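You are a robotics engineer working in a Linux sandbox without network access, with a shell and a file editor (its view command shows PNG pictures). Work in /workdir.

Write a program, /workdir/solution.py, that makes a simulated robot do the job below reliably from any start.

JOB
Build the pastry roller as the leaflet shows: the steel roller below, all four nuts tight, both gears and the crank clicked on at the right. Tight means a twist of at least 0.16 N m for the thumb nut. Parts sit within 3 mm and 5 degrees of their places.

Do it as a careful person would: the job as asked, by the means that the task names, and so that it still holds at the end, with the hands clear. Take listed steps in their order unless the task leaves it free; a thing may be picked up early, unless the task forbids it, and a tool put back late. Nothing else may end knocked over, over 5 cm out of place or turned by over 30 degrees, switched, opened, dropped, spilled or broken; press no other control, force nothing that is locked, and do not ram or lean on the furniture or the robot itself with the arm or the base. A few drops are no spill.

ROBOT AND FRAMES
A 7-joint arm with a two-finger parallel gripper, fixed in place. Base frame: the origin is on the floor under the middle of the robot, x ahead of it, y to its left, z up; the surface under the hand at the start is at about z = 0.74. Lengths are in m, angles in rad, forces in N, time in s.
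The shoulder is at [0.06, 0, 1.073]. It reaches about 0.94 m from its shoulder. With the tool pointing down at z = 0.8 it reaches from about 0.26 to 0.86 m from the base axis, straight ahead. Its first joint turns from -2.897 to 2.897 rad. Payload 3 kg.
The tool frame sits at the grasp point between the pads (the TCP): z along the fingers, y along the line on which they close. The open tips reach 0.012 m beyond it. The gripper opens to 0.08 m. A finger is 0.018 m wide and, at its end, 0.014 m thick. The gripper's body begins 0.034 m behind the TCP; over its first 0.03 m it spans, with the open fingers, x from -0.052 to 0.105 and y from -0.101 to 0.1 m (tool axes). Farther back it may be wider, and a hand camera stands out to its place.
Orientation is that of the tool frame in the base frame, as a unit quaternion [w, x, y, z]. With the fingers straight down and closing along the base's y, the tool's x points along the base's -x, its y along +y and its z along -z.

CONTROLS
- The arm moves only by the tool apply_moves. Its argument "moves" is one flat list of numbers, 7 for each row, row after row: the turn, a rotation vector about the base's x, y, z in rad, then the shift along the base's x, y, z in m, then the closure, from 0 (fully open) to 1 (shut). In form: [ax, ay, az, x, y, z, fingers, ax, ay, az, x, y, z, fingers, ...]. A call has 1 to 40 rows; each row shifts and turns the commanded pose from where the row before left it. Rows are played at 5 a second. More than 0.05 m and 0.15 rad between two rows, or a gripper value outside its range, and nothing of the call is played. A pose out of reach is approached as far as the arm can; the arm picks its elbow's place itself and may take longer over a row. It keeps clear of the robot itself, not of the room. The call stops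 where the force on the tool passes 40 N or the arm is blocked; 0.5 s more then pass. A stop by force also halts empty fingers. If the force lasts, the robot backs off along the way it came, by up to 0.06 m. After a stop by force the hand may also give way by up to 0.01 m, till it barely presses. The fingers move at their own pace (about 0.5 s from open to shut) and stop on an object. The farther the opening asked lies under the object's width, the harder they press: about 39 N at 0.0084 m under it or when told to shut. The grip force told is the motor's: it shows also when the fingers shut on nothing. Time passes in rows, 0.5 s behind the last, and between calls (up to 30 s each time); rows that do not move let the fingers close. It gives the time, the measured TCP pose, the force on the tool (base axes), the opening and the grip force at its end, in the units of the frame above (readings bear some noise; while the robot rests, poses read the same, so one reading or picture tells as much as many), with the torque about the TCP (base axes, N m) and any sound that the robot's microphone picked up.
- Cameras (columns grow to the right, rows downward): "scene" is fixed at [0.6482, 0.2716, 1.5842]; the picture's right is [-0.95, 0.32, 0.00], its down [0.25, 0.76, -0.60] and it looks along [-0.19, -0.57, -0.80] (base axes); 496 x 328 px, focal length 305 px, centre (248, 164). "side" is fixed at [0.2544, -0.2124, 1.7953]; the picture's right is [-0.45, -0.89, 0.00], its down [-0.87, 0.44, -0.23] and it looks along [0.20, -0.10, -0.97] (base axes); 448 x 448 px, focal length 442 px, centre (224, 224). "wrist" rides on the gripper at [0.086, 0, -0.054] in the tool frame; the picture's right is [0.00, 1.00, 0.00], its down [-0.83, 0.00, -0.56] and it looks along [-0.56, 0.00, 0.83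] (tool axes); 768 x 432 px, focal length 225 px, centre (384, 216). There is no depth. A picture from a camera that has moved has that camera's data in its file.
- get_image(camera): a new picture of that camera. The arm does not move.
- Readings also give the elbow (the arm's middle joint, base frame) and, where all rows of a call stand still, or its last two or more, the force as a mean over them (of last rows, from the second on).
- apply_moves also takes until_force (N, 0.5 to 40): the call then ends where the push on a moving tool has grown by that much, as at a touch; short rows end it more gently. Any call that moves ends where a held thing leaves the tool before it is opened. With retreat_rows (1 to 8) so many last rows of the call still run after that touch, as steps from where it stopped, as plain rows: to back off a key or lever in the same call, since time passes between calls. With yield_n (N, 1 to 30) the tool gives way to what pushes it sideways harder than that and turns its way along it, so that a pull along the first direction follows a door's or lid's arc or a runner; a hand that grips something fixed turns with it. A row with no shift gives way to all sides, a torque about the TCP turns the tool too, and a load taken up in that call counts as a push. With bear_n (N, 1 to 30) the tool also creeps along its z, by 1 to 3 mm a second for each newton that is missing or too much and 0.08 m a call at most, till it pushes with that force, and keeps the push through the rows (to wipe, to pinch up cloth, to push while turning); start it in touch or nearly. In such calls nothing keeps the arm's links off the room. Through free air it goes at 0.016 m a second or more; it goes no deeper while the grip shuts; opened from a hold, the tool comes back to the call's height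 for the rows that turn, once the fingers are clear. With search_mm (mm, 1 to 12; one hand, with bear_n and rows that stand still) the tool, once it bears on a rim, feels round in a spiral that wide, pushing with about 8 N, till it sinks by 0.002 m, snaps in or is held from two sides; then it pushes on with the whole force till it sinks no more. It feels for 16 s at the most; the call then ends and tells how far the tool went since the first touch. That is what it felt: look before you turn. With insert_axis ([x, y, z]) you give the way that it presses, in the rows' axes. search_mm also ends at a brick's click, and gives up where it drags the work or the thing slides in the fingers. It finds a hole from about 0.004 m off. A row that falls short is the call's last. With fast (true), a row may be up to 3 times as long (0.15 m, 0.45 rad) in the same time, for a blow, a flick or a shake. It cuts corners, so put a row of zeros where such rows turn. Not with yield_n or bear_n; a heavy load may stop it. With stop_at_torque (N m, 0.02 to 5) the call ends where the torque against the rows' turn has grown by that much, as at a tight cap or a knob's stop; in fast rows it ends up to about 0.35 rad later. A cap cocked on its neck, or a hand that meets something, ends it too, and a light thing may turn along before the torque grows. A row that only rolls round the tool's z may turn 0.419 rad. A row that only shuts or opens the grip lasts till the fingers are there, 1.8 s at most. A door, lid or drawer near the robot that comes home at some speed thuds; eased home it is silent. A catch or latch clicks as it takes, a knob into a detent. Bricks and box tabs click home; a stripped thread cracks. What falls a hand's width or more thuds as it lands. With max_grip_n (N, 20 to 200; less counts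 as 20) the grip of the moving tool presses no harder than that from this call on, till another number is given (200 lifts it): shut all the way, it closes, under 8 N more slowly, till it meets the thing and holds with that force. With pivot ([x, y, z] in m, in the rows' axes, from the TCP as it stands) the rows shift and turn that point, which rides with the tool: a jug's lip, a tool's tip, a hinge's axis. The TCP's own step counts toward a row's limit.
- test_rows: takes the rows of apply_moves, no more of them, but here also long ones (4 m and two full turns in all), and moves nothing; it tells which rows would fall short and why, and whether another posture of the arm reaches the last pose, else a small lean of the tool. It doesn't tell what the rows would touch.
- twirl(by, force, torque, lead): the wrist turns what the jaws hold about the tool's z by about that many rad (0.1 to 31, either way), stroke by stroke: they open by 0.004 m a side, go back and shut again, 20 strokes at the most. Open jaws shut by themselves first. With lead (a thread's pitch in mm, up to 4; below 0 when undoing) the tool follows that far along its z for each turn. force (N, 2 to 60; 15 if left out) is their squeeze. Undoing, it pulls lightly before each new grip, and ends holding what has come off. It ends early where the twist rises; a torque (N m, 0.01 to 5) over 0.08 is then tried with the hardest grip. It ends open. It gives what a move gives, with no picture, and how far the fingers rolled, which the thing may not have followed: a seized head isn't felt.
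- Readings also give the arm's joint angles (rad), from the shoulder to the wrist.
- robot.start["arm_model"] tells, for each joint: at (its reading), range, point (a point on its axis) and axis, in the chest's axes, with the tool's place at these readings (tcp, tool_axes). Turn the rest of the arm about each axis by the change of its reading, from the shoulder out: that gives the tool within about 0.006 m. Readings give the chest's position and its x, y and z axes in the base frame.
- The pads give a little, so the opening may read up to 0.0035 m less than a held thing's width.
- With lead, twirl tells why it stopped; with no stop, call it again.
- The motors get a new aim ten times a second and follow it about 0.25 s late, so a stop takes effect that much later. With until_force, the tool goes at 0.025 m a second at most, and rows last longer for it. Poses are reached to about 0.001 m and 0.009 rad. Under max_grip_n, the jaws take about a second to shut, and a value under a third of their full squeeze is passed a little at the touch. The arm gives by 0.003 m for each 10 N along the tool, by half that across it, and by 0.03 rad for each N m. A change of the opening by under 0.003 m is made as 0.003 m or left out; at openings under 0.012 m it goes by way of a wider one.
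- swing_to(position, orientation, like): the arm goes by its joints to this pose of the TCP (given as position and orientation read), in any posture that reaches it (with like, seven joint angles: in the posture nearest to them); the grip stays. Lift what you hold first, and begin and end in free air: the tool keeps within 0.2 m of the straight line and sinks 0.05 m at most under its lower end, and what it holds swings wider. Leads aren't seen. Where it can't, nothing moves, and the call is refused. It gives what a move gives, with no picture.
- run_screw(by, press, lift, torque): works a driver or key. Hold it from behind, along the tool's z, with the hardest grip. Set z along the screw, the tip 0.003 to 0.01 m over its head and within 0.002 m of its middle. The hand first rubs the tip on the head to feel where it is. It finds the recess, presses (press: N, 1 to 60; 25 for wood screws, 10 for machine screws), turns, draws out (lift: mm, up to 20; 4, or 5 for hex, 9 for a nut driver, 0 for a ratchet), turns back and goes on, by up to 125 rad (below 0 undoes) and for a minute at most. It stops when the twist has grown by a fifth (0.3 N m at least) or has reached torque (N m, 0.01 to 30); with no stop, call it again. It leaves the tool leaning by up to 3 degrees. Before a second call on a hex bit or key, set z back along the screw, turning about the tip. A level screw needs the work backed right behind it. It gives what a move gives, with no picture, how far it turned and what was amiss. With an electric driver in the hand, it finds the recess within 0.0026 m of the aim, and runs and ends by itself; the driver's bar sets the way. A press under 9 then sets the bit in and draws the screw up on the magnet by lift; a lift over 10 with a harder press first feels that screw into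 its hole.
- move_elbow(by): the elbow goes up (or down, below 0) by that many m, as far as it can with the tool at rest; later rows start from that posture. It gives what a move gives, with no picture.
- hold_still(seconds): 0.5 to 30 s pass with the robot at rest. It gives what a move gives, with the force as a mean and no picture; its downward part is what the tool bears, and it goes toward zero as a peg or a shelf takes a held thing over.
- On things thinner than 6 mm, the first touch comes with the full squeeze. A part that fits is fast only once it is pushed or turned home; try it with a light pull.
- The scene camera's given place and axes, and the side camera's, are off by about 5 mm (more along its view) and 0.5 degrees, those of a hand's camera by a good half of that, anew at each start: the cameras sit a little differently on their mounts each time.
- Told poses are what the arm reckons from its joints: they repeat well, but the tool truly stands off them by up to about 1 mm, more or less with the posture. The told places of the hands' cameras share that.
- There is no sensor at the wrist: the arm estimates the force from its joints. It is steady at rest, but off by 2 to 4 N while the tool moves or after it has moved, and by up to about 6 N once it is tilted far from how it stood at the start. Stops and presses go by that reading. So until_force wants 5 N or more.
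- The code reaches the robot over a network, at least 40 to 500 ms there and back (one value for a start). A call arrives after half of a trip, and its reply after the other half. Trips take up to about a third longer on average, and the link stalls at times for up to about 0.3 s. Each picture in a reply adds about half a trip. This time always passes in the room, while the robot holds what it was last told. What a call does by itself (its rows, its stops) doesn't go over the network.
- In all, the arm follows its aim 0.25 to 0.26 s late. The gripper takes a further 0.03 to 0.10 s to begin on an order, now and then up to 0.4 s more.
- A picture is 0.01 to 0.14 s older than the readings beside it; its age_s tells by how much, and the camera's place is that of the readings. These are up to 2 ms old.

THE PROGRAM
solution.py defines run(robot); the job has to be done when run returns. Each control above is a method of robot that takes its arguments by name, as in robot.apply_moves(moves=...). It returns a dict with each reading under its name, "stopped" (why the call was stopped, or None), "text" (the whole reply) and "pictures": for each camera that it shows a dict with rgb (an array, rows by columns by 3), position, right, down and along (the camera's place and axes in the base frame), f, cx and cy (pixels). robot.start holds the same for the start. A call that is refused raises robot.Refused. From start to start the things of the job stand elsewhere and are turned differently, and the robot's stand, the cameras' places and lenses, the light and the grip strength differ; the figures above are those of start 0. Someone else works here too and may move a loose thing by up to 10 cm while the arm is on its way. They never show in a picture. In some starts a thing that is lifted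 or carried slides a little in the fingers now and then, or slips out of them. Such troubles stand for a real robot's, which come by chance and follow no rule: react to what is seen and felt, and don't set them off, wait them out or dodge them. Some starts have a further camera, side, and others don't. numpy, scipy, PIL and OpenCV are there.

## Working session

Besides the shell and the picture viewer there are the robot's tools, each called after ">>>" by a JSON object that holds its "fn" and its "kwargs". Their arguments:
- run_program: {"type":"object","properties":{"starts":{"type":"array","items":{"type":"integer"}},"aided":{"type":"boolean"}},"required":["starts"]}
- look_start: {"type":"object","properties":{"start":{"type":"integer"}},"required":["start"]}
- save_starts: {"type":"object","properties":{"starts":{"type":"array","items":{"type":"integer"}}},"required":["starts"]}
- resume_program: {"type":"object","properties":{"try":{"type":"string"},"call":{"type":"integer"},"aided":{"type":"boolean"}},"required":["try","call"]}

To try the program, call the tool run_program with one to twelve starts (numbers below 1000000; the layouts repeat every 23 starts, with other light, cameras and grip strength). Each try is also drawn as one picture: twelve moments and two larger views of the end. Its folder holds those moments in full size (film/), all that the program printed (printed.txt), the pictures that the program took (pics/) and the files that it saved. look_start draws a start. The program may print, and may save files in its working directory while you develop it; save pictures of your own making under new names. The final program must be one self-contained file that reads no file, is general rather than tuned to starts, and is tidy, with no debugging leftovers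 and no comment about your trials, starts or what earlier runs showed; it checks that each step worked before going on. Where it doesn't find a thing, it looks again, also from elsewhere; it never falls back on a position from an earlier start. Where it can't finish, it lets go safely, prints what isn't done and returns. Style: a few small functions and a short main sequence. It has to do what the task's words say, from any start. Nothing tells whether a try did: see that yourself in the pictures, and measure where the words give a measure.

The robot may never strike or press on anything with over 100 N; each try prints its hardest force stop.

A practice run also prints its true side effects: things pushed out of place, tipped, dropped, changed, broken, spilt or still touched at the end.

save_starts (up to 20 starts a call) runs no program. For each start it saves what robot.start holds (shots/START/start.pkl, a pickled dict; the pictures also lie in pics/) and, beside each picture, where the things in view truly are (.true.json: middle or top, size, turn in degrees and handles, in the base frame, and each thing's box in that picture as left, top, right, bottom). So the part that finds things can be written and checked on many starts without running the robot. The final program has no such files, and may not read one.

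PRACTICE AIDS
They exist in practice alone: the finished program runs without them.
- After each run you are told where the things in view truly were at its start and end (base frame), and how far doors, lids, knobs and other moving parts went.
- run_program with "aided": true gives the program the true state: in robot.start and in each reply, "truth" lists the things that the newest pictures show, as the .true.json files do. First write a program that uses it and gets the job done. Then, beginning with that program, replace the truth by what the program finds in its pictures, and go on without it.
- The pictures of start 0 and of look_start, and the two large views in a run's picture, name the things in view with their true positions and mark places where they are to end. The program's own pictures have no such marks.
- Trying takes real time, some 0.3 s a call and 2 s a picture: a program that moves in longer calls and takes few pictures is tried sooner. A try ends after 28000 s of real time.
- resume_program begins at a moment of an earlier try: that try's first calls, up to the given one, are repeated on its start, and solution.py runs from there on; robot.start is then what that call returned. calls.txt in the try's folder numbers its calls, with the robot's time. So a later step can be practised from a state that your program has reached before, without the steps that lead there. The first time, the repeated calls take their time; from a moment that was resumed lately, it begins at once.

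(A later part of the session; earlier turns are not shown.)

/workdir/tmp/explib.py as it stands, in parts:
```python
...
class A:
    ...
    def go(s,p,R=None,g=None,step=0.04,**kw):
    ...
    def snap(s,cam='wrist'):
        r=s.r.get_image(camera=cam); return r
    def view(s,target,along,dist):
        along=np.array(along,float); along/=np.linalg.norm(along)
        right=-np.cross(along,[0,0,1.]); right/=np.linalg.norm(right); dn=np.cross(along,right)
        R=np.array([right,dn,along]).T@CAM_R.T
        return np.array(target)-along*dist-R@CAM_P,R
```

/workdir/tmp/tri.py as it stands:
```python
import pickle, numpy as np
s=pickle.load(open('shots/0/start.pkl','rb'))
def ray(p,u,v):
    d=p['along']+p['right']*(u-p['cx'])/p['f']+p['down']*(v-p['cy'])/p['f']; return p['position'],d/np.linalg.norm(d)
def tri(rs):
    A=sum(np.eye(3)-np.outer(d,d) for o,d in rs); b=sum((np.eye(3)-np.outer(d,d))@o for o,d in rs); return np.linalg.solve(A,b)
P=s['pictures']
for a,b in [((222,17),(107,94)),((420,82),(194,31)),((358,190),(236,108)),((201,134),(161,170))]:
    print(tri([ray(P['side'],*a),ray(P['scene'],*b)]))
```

View /workdir/tmp/a.png

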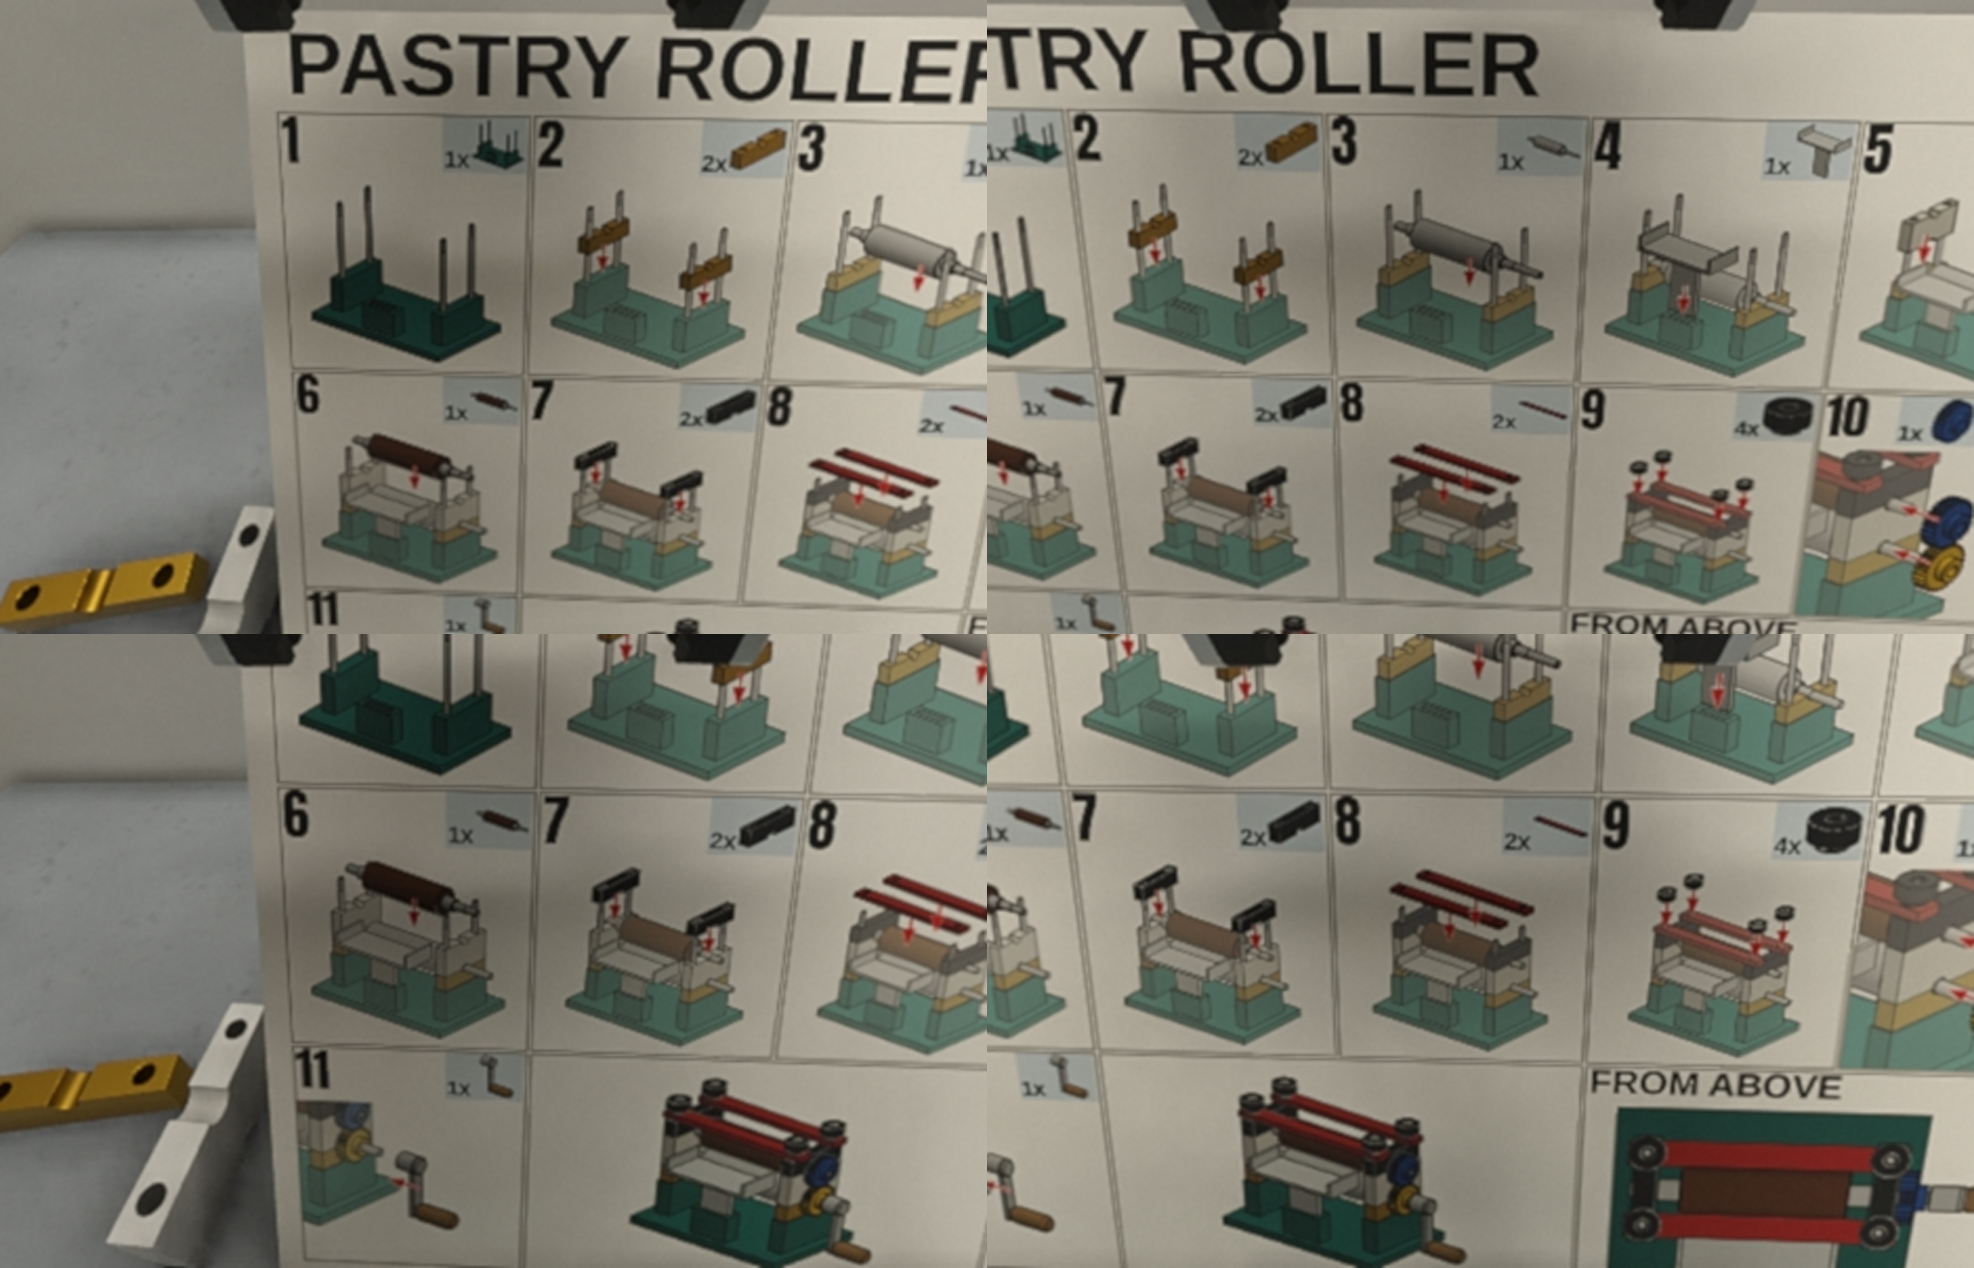

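View /workdir/tmp/b.png

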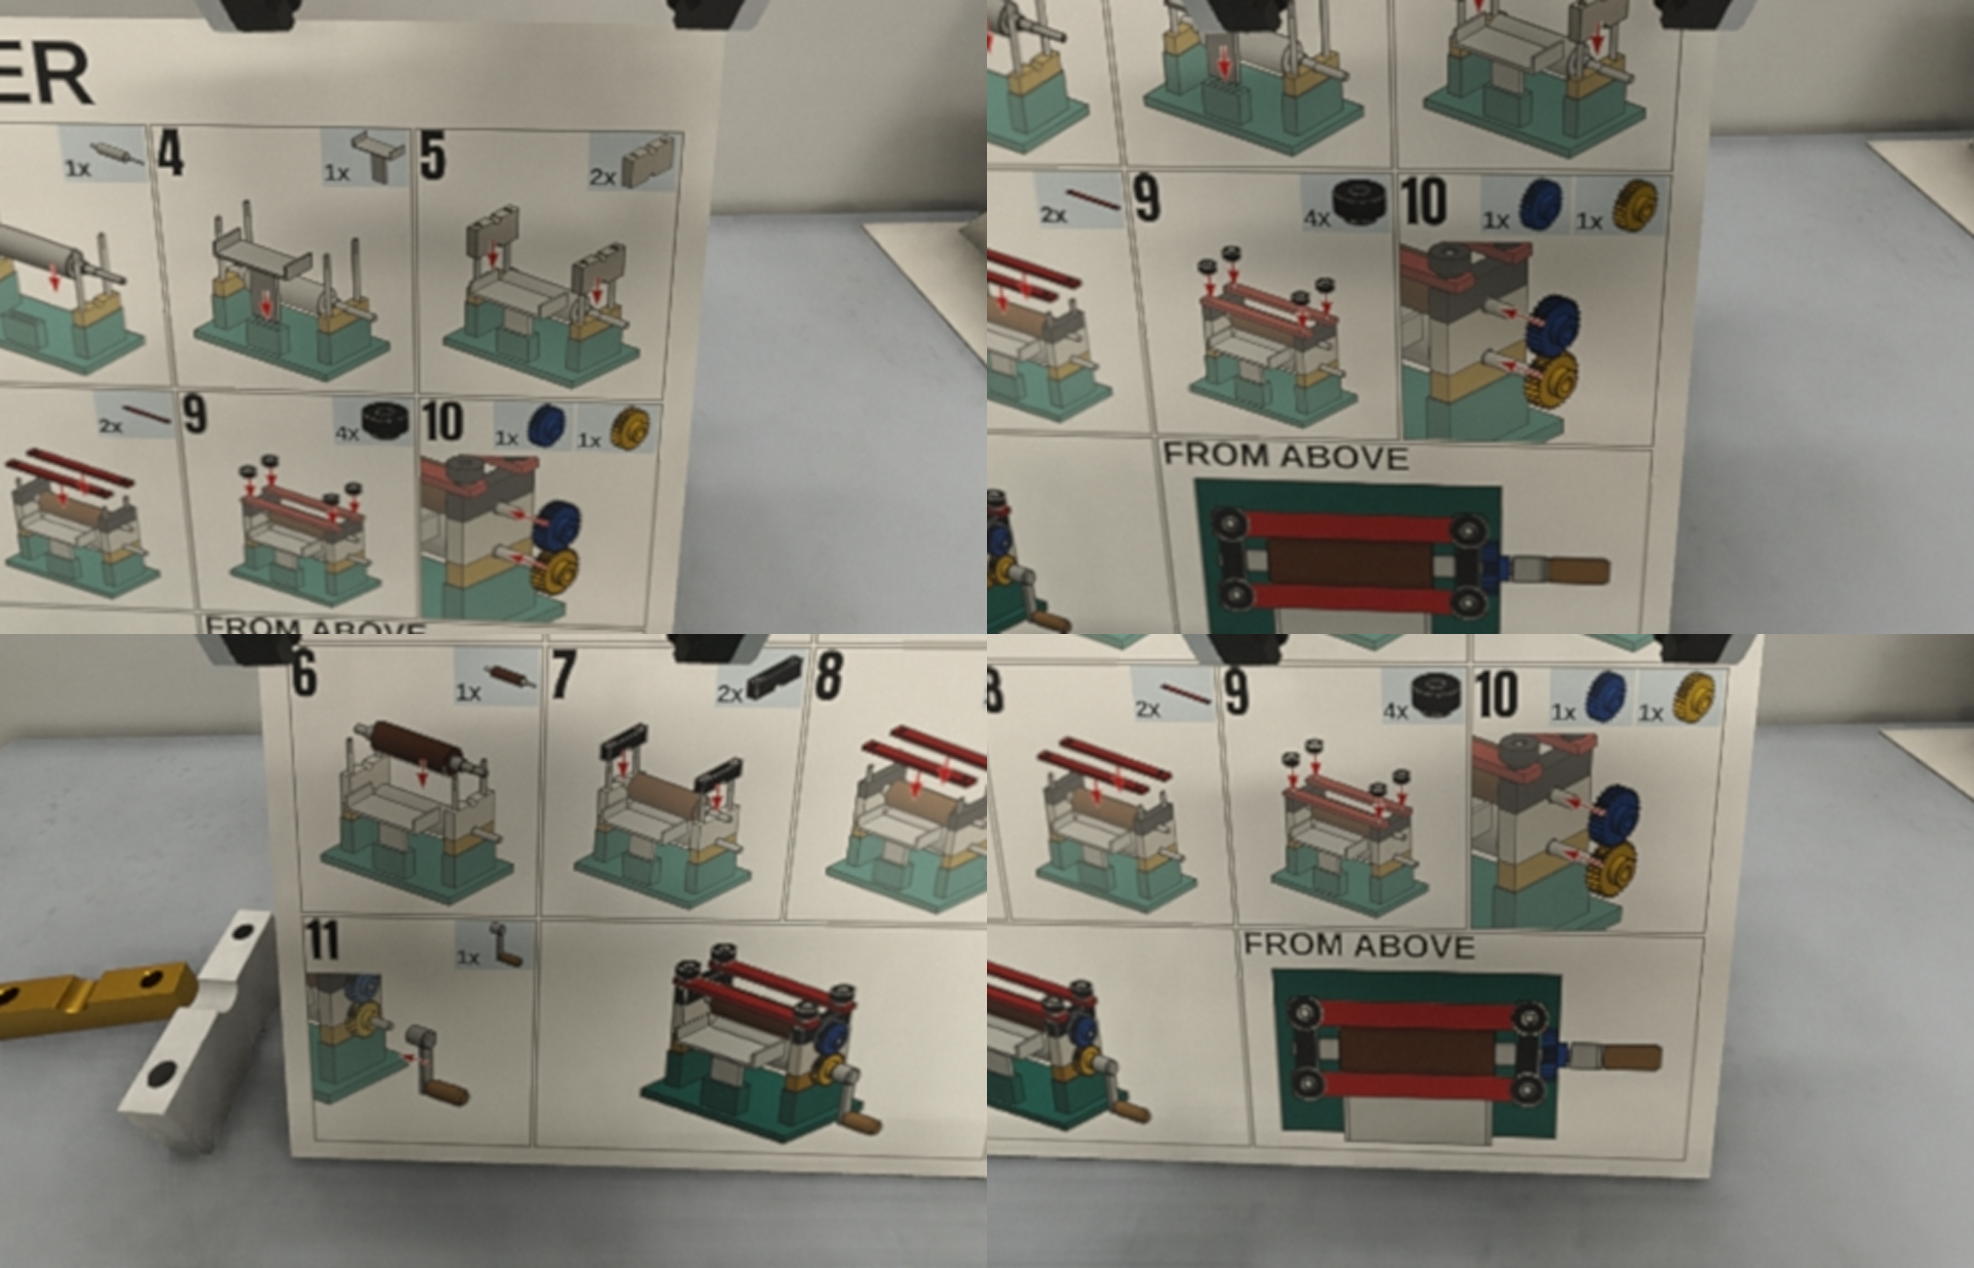

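```bash
cd /workdir; cat >> tmp/tri.py <<'E'
def hit(p,u,v,z):
    o,d=ray(p,u,v); return o+d*(z-o[2])/d[2]
print(hit(P['side'],367,226,0.75),hit(P['side'],317,219,0.75),hit(P['side'],292,236,0.75),hit(P['side'],100,150,0.75))
E
python3 tmp/tri.py; cat tmp/explib.py > solution.py; cat >> solution.py <<'E'
def run(robot):
    a=A(robot)
    def look(t,yaw,pitch,d,zmin=0.80):
        y,pt=np.radians([yaw,pitch])
        p,R=a.view(t,[np.cos(y)*np.cos(pt),np.sin(y)*np.cos(pt),-np.sin(pt)],d)
        if p[2]<zmin: p[2]=zmin
        a.go(p,R); a.snap()
    def up(): a.go([a.p[0],a.p[1],1.0])
    G=[0.193,-0.548,0.768]
    for yaw in (-45,-100,-135,10,45): look(G,yaw,60,0.11,0.82)
    look(G,-45,88,0.11,0.82)
    up()
    C=[0.30,-0.60,0.752]
    for yaw in (-135,-90,-45,0,45): look(C,yaw,65,0.11,0.80)
    look(C,-45,88,0.11,0.80)
    N=[0.288,-0.392,0.748]
    look(N,-45,56,0.10,0.78); look(N,-45,88,0.09,0.78)
    up()
    for t in ([0.33,-0.335,0.768],[0.397,-0.272,0.768],[0.46,-0.21,0.768]):
        look(t,-45,88,0.12,0.83); 
    look([0.33,-0.335,0.768],45,60,0.12,0.83)
    up()
    B=[0.56,-0.08,0.756]
    look(B,-45,88,0.13); look(B,-45,56,0.13);look(B,45,56,0.13)
    look([0.672,0.017,0.752],-45,56,0.1); look([0.672,0.017,0.752],-45,88,0.1)
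    up()
    look([0.612,-0.235,0.751],-64,56,0.12,0.81);look([0.612,-0.235,0.751],-64,88,0.1,0.81)
    look([0.66,-0.31,0.761],-87,56,0.12,0.83)
    up()
    F=[0.804,-0.23,0.792]
    for yaw in (-79,-30,11,60): look(F,yaw,50,0.17,0.88)
    look(F,11,88,0.17,0.88)
    up()
    B=[0.518,-0.405,0.80]
    a.go([0.45,-0.33,1.0])
    for yaw,pt,d in ((-45,56,0.22),(-45,88,0.24),(-100,60,0.24),(10,60,0.24)): look(B,yaw,pt,d,0.945)
    up()
E
```

```text
[ 0.80763367 -0.48638308  1.01656258]
[ 0.50389472 -0.77975409  0.99311474]
[ 0.3979605  -0.67435288  0.68911676]
[ 0.72390416 -0.38285771  0.74653452]
[ 0.3108343  -0.62942735  0.75      ] [ 0.3806617  -0.52967954  0.75      ] [ 0.37099226 -0.45497637  0.75      ] [ 0.78390567 -0.12825529  0.75      ]
```

>>> {"fn": "run_program", "kwargs": {"starts": [0], "aided": true}}

```text
start 0: the program ran to its end; ended at 94 s after 78 calls; force stops 1, the hardest at 40 N; side effects: none; picture: runs/006_start0/film.png
truly, at the start (base frame, m): roller base middle [0.518, -0.405, 0.826], turned -135.0 degrees; bottom bearing middle [0.612, -0.235, 0.751], turned -64.0 degrees; bottom bearing middle [0.826, -0.346, 0.751], turned 141.0 degrees; double bearing middle [0.66, -0.31, 0.761], turned -87.0 degrees; double bearing middle [0.764, -0.385, 0.761], turned -140.0 degrees; bearing cover middle [0.67, -0.144, 0.752], turned -119.0 degrees; bearing cover middle [0.672, 0.017, 0.752], turned -148.0 degrees; steel roller middle [0.367, -0.251, 0.768], turned 136.0 degrees; wooden roller middle [0.427, -0.293, 0.768], turned 136.0 degrees; feed table middle [0.804, -0.23, 0.792], turned 11.0 degrees; cross bar middle [0.542, -0.062, 0.756], turned -135.0 degrees; cross bar middle [0.579, -0.099, 0.756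], turned -135.0 degrees; yellow gear middle [0.212, -0.531, 0.768], turned 133.0 degrees; blue gear middle [0.174, -0.566, 0.768], turned 133.0 degrees; thumb nut middle [0.288, -0.392, 0.748], turned 125.0 degrees; thumb nut middle [0.209, -0.427, 0.748], turned -31.0 degrees
truly, at the end (base frame, m): roller base middle [0.536, -0.419, 0.826], turned -147.0 degrees; bottom bearing middle [0.612, -0.235, 0.751], turned -64.0 degrees; bottom bearing middle [0.826, -0.346, 0.751], turned 141.0 degrees; double bearing middle [0.66, -0.31, 0.761], turned -87.0 degrees; double bearing middle [0.764, -0.385, 0.761], turned -140.0 degrees; bearing cover middle [0.67, -0.144, 0.752], turned -119.0 degrees; bearing cover middle [0.672, 0.017, 0.752], turned -148.0 degrees; steel roller middle [0.367, -0.251, 0.768], turned 136.0 degrees; wooden roller middle [0.427, -0.293, 0.768], turned 136.0 degrees; feed table middle [0.804, -0.23, 0.792], turned 11.0 degrees; cross bar middle [0.542, -0.062, 0.756], turned -135.0 degrees; cross bar middle [0.579, -0.099, 0.756], turned -135.0 degrees; yellow gear middle [0.212, -0.531, 0.768], turned 133.0 degrees; blue gear middle [0.174, -0.566, 0.768], turned 133.0 degrees; thumb nut middle [0.288, -0.392, 0.748], turned 125.0 degrees; thumb nut middle [0.209, -0.427, 0.748], turned -31.0 degrees
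.1, 1.0, 0.8] 0.08 [-0.438, 0.967, 0.443, 1.374, -0.019, 1.299, 0.7]
go [ 0.701  -0.0114  1.    ] -> [0.7007, -0.0119, 1.0003] None [1.2, 1.9, 0.4] 0.08 [-0.482, 0.702, 0.513, 1.306, 0.054, 1.614, 0.766]
go [ 0.6202 -0.2518  0.81  ] -> [0.6204, -0.2519, 0.8094] None [1.2, 1.8, 1.7] 0.08 [-0.639, 0.604, 0.216, 1.955, -0.201, 0.609, 0.82]
go [ 0.6298 -0.2714  0.81  ] -> [0.6205, -0.2539, 0.8088] stopped in row 2: the force on the tool passed its limit at 40 N (the readings are from after the stop); the commanded pose is now the measured one [2.4, 1.2, 1.1] 0.08 [-0.66, 0.625, 0.236, 1.915, -0.166, 0.674, 0.792]
go [ 0.661  -0.3287  0.83  ] -> [0.664, -0.323, 0.8326] None [4.5, 12.5, 2.3] 0.08 [-0.579, 0.719, 0.103, 1.656, -0.12, 0.766, 1.117]
go [ 0.664 -0.323  1.   ] -> [0.6611, -0.3283, 0.9979] None [1.6, 1.1, -0.7] 0.08 [-0.599, 0.483, 0.117, 1.587, -0.056, 1.072, 1.049]
go [ 0.8005 -0.2121  0.88  ] -> [0.8008, -0.2125, 0.8801] None [0.1, -0.5, 1.5] 0.08 [-0.344, 0.916, 0.129, 1.176, -0.23, 1.025, 1.229]
go [ 0.7882 -0.2209  0.88  ] -> [0.788, -0.2202, 0.8801] None [1.8, 1.0, 2.2] 0.08 [-0.529, 0.862, 0.33, 1.33, -0.34, 0.902, 0.398]
go [ 0.7861 -0.2335  0.88  ] -> [0.786, -0.2334, 0.8804] None [0.6, 1.1, 1.3] 0.08 [-0.648, 0.908, 0.468, 1.299, -0.393, 0.939, -0.326]
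go [ 0.7949 -0.2458  0.88  ] -> [0.7951, -0.2466, 0.879] None [0.6, 1.5, 0.6] 0.08 [-0.698, 1.051, 0.602, 1.084, -0.454, 1.124, -1.21]
go [ 0.8414 -0.2227  0.88  ] -> [0.8083, -0.2385, 0.8791] None [0.6, -1.0, 0.8] 0.08 [-0.394, 1.326, 0.415, 0.428, -0.461, 1.527, -1.002]
go [ 0.8083 -0.2385  1.    ] -> [0.8064, -0.2378, 0.9198] None [1.2, 1.2, 2.0] 0.08 [-0.394, 1.267, 0.412, 0.433, -0.447, 1.58, -1.007]
go [ 0.45 -0.33  1.  ] -> [0.4492, -0.33, 0.9994] None [2.3, 0.5, 1.8] 0.08 [-1.11, 0.014, 0.435, 2.236, -0.12, 0.969, -1.386]
go [ 0.4917 -0.3787  0.945 ] -> [0.4922, -0.3791, 0.9457] None [0.7, 0.9, 1.4] 0.08 [-1.045, 0.251, 0.333, 2.1, -0.103, 0.813, 0.133]
go [ 0.5432 -0.4302  0.9483] -> [0.5434, -0.4298, 0.9479] None [1.4, 0.9, 2.2] 0.08 [-0.899, 0.86, 0.276, 1.068, -0.145, 1.787, 0.14]
go [ 0.5246 -0.3674  0.9477] -> [0.5239, -0.3674, 0.9482] None [1.6, 0.3, 2.4] 0.08 [-0.883, 0.297, 0.206, 2.011, 0.016, 0.874, 1.051]
go [ 0.4804 -0.4116  0.9477] -> [0.4812, -0.4121, 0.9485] None [1.6, 1.0, 2.1] 0.08 [-1.119, 0.307, 0.375, 2.011, -0.215, 0.897, -0.799]
go [ 0.4812 -0.4121  1.    ] -> [0.4808, -0.412, 0.9996] None [0.7, 0.0, 1.2] 0.08 [-1.121, 0.232, 0.38, 1.969, -0.166, 1.005, -0.831]
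```

```bash
cd /workdir; cat > tmp/sheet.py <<'E'
import cv2,glob,sys,numpy as np
def sheet(run,idx,out,box=(234,106,534,326),k=2.1,cols=3):
    fs=sorted(glob.glob(f'runs/{run}/pics/*wrist.png'))
    ims=[]
    for i in idx:
        im=cv2.imread(fs[i])[::-1,::-1][box[1]:box[3],box[0]:box[2]]
        im=cv2.resize(im,None,fx=k,fy=k,interpolation=cv2.INTER_CUBIC); cv2.putText(im,f'{i}:'+fs[i].split('/')[-1][:3],(5,22),0,0.7,(0,0,255),2); ims.append(im)
    ims+=[np.zeros_like(ims[0])]*(-len(ims)%cols)
    cv2.imwrite(out,np.vstack([np.hstack(ims[r:r+cols]) for r in range(0,len(ims),cols)]))
E
python3 -c "
import sys; sys.path.insert(0,'tmp')
from sheet import *
sheet('006_start0',range(1,7),'tmp/a.png',box=(274,136,494,316),k=2.8)
sheet('006_start0',range(7,13),'tmp/b.png',box=(234,76,534,326),k=2.1)
"; grep -n "stopped" runs/006_start0/printed.txt
```

```text
29:go [ 0.6298 -0.2714  0.81  ] -> [0.6205, -0.2539, 0.8088] stopped in row 2: the force on the tool passed its limit at 40 N (the readings are from after the stop); the commanded pose is now the measured one [2.4, 1.2, 1.1] 0.08 [-0.66, 0.625, 0.236, 1.915, -0.166, 0.674, 0.792]
```

View /workdir/tmp/a.png

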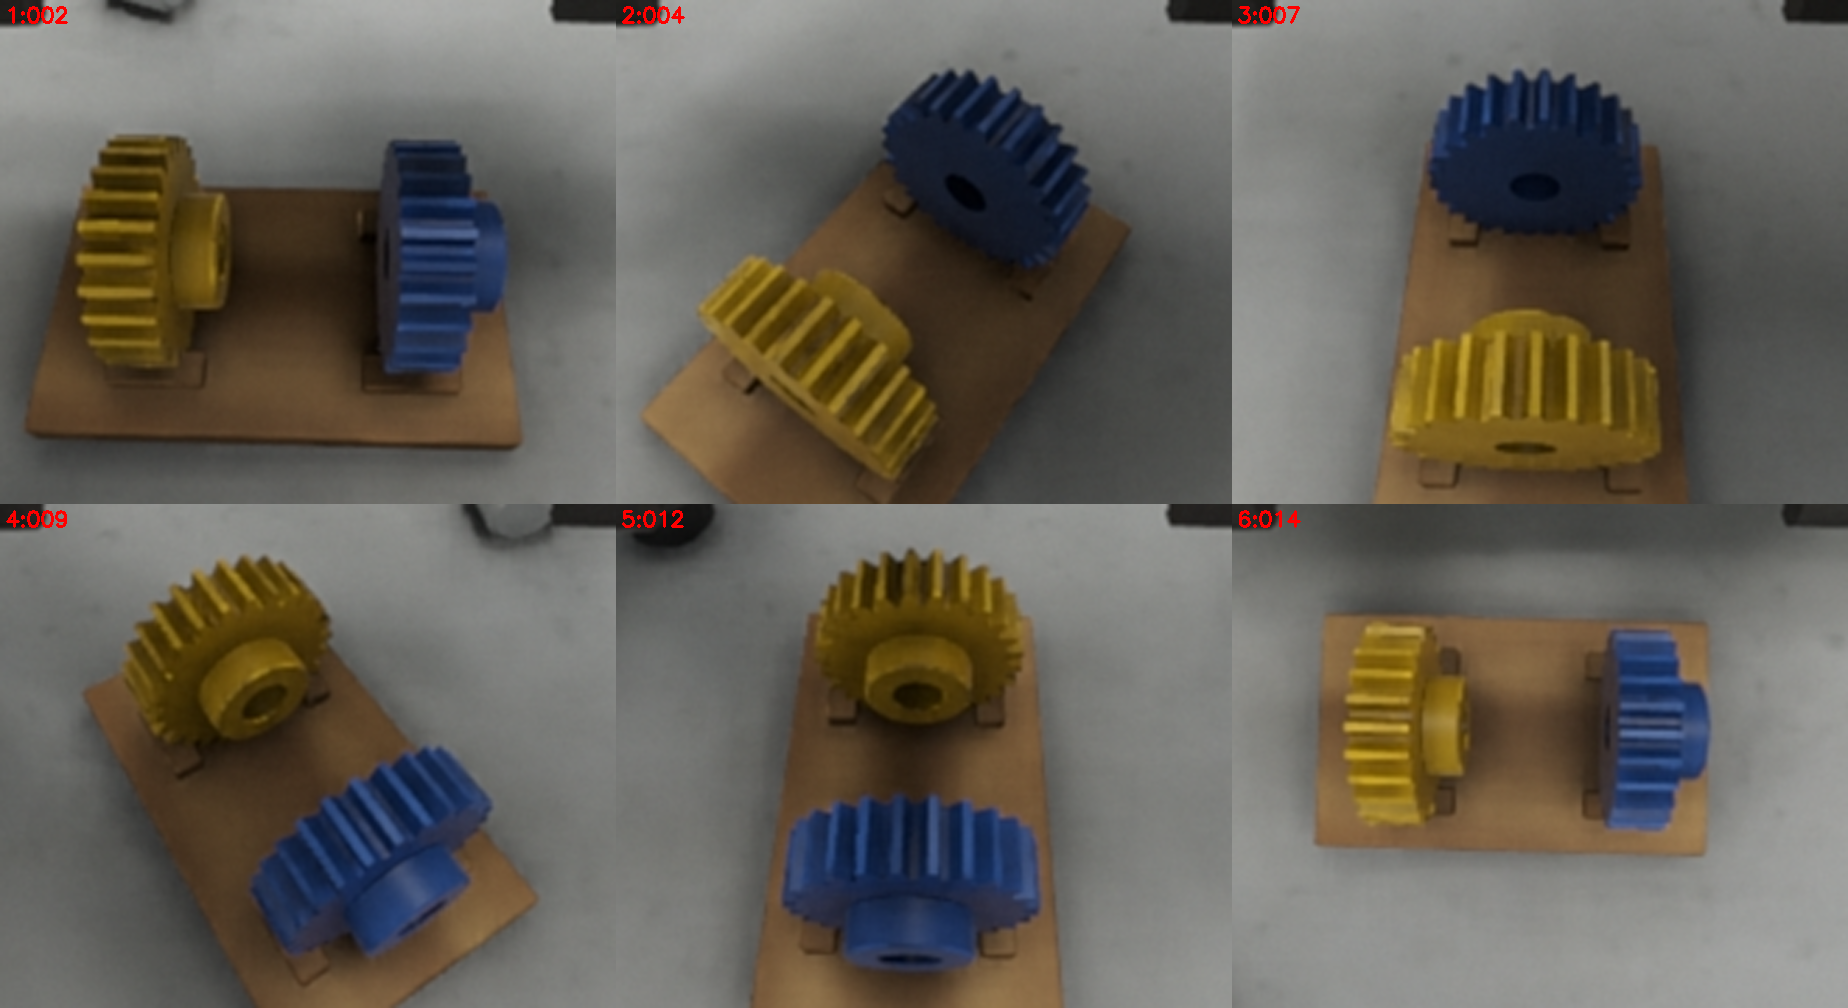

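View /workdir/tmp/b.png

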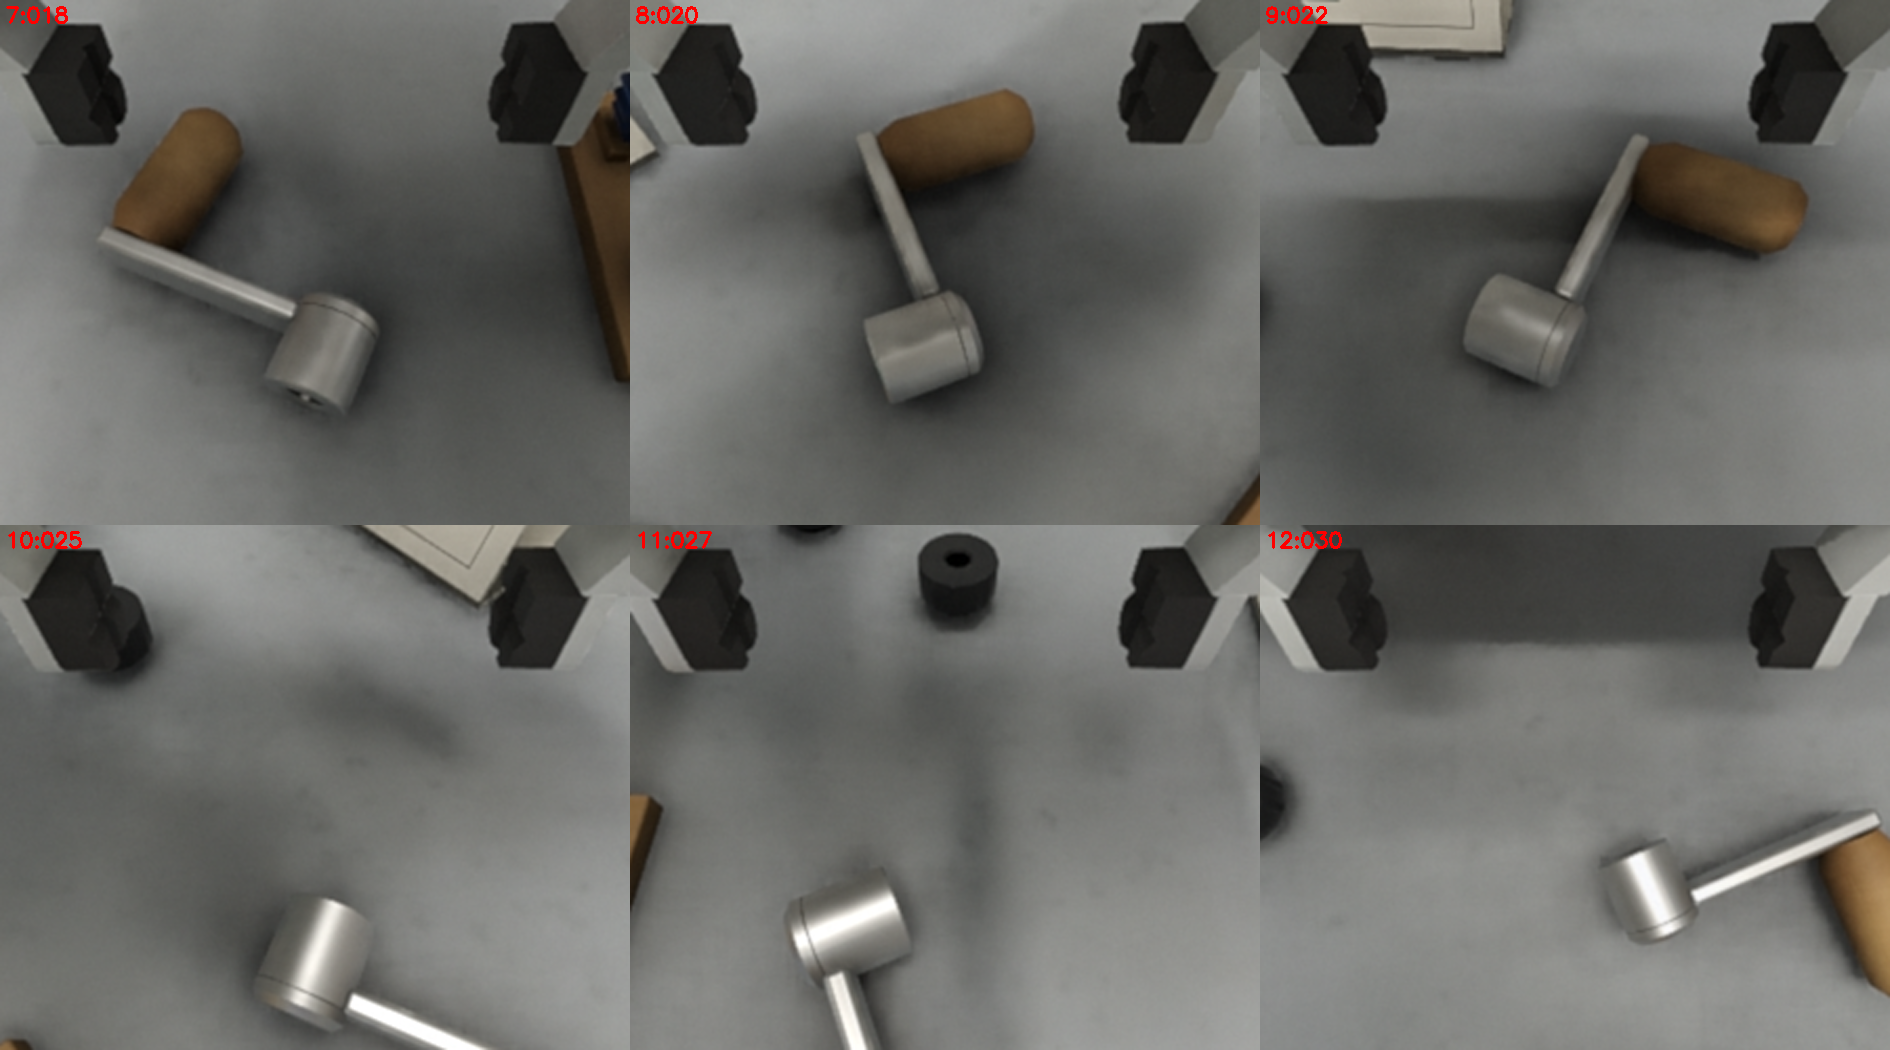

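```bash
cd /workdir; python3 -c "
import sys; sys.path.insert(0,'tmp')
from sheet import *
sheet('006_start0',[13,14,15,16,17,18,19,20,22],'tmp/a.png',box=(184,76,584,376),k=1.6)
sheet('006_start0',[24,26,27,28,29,30,32,33,34],'tmp/b.png',box=(184,76,584,376),k=1.6)
"; grep -n "stopped" runs/006_start0/printed.txt
```

```text
29:go [ 0.6298 -0.2714  0.81  ] -> [0.6205, -0.2539, 0.8088] stopped in row 2: the force on the tool passed its limit at 40 N (the readings are from after the stop); the commanded pose is now the measured one [2.4, 1.2, 1.1] 0.08 [-0.66, 0.625, 0.236, 1.915, -0.166, 0.674, 0.792]
```

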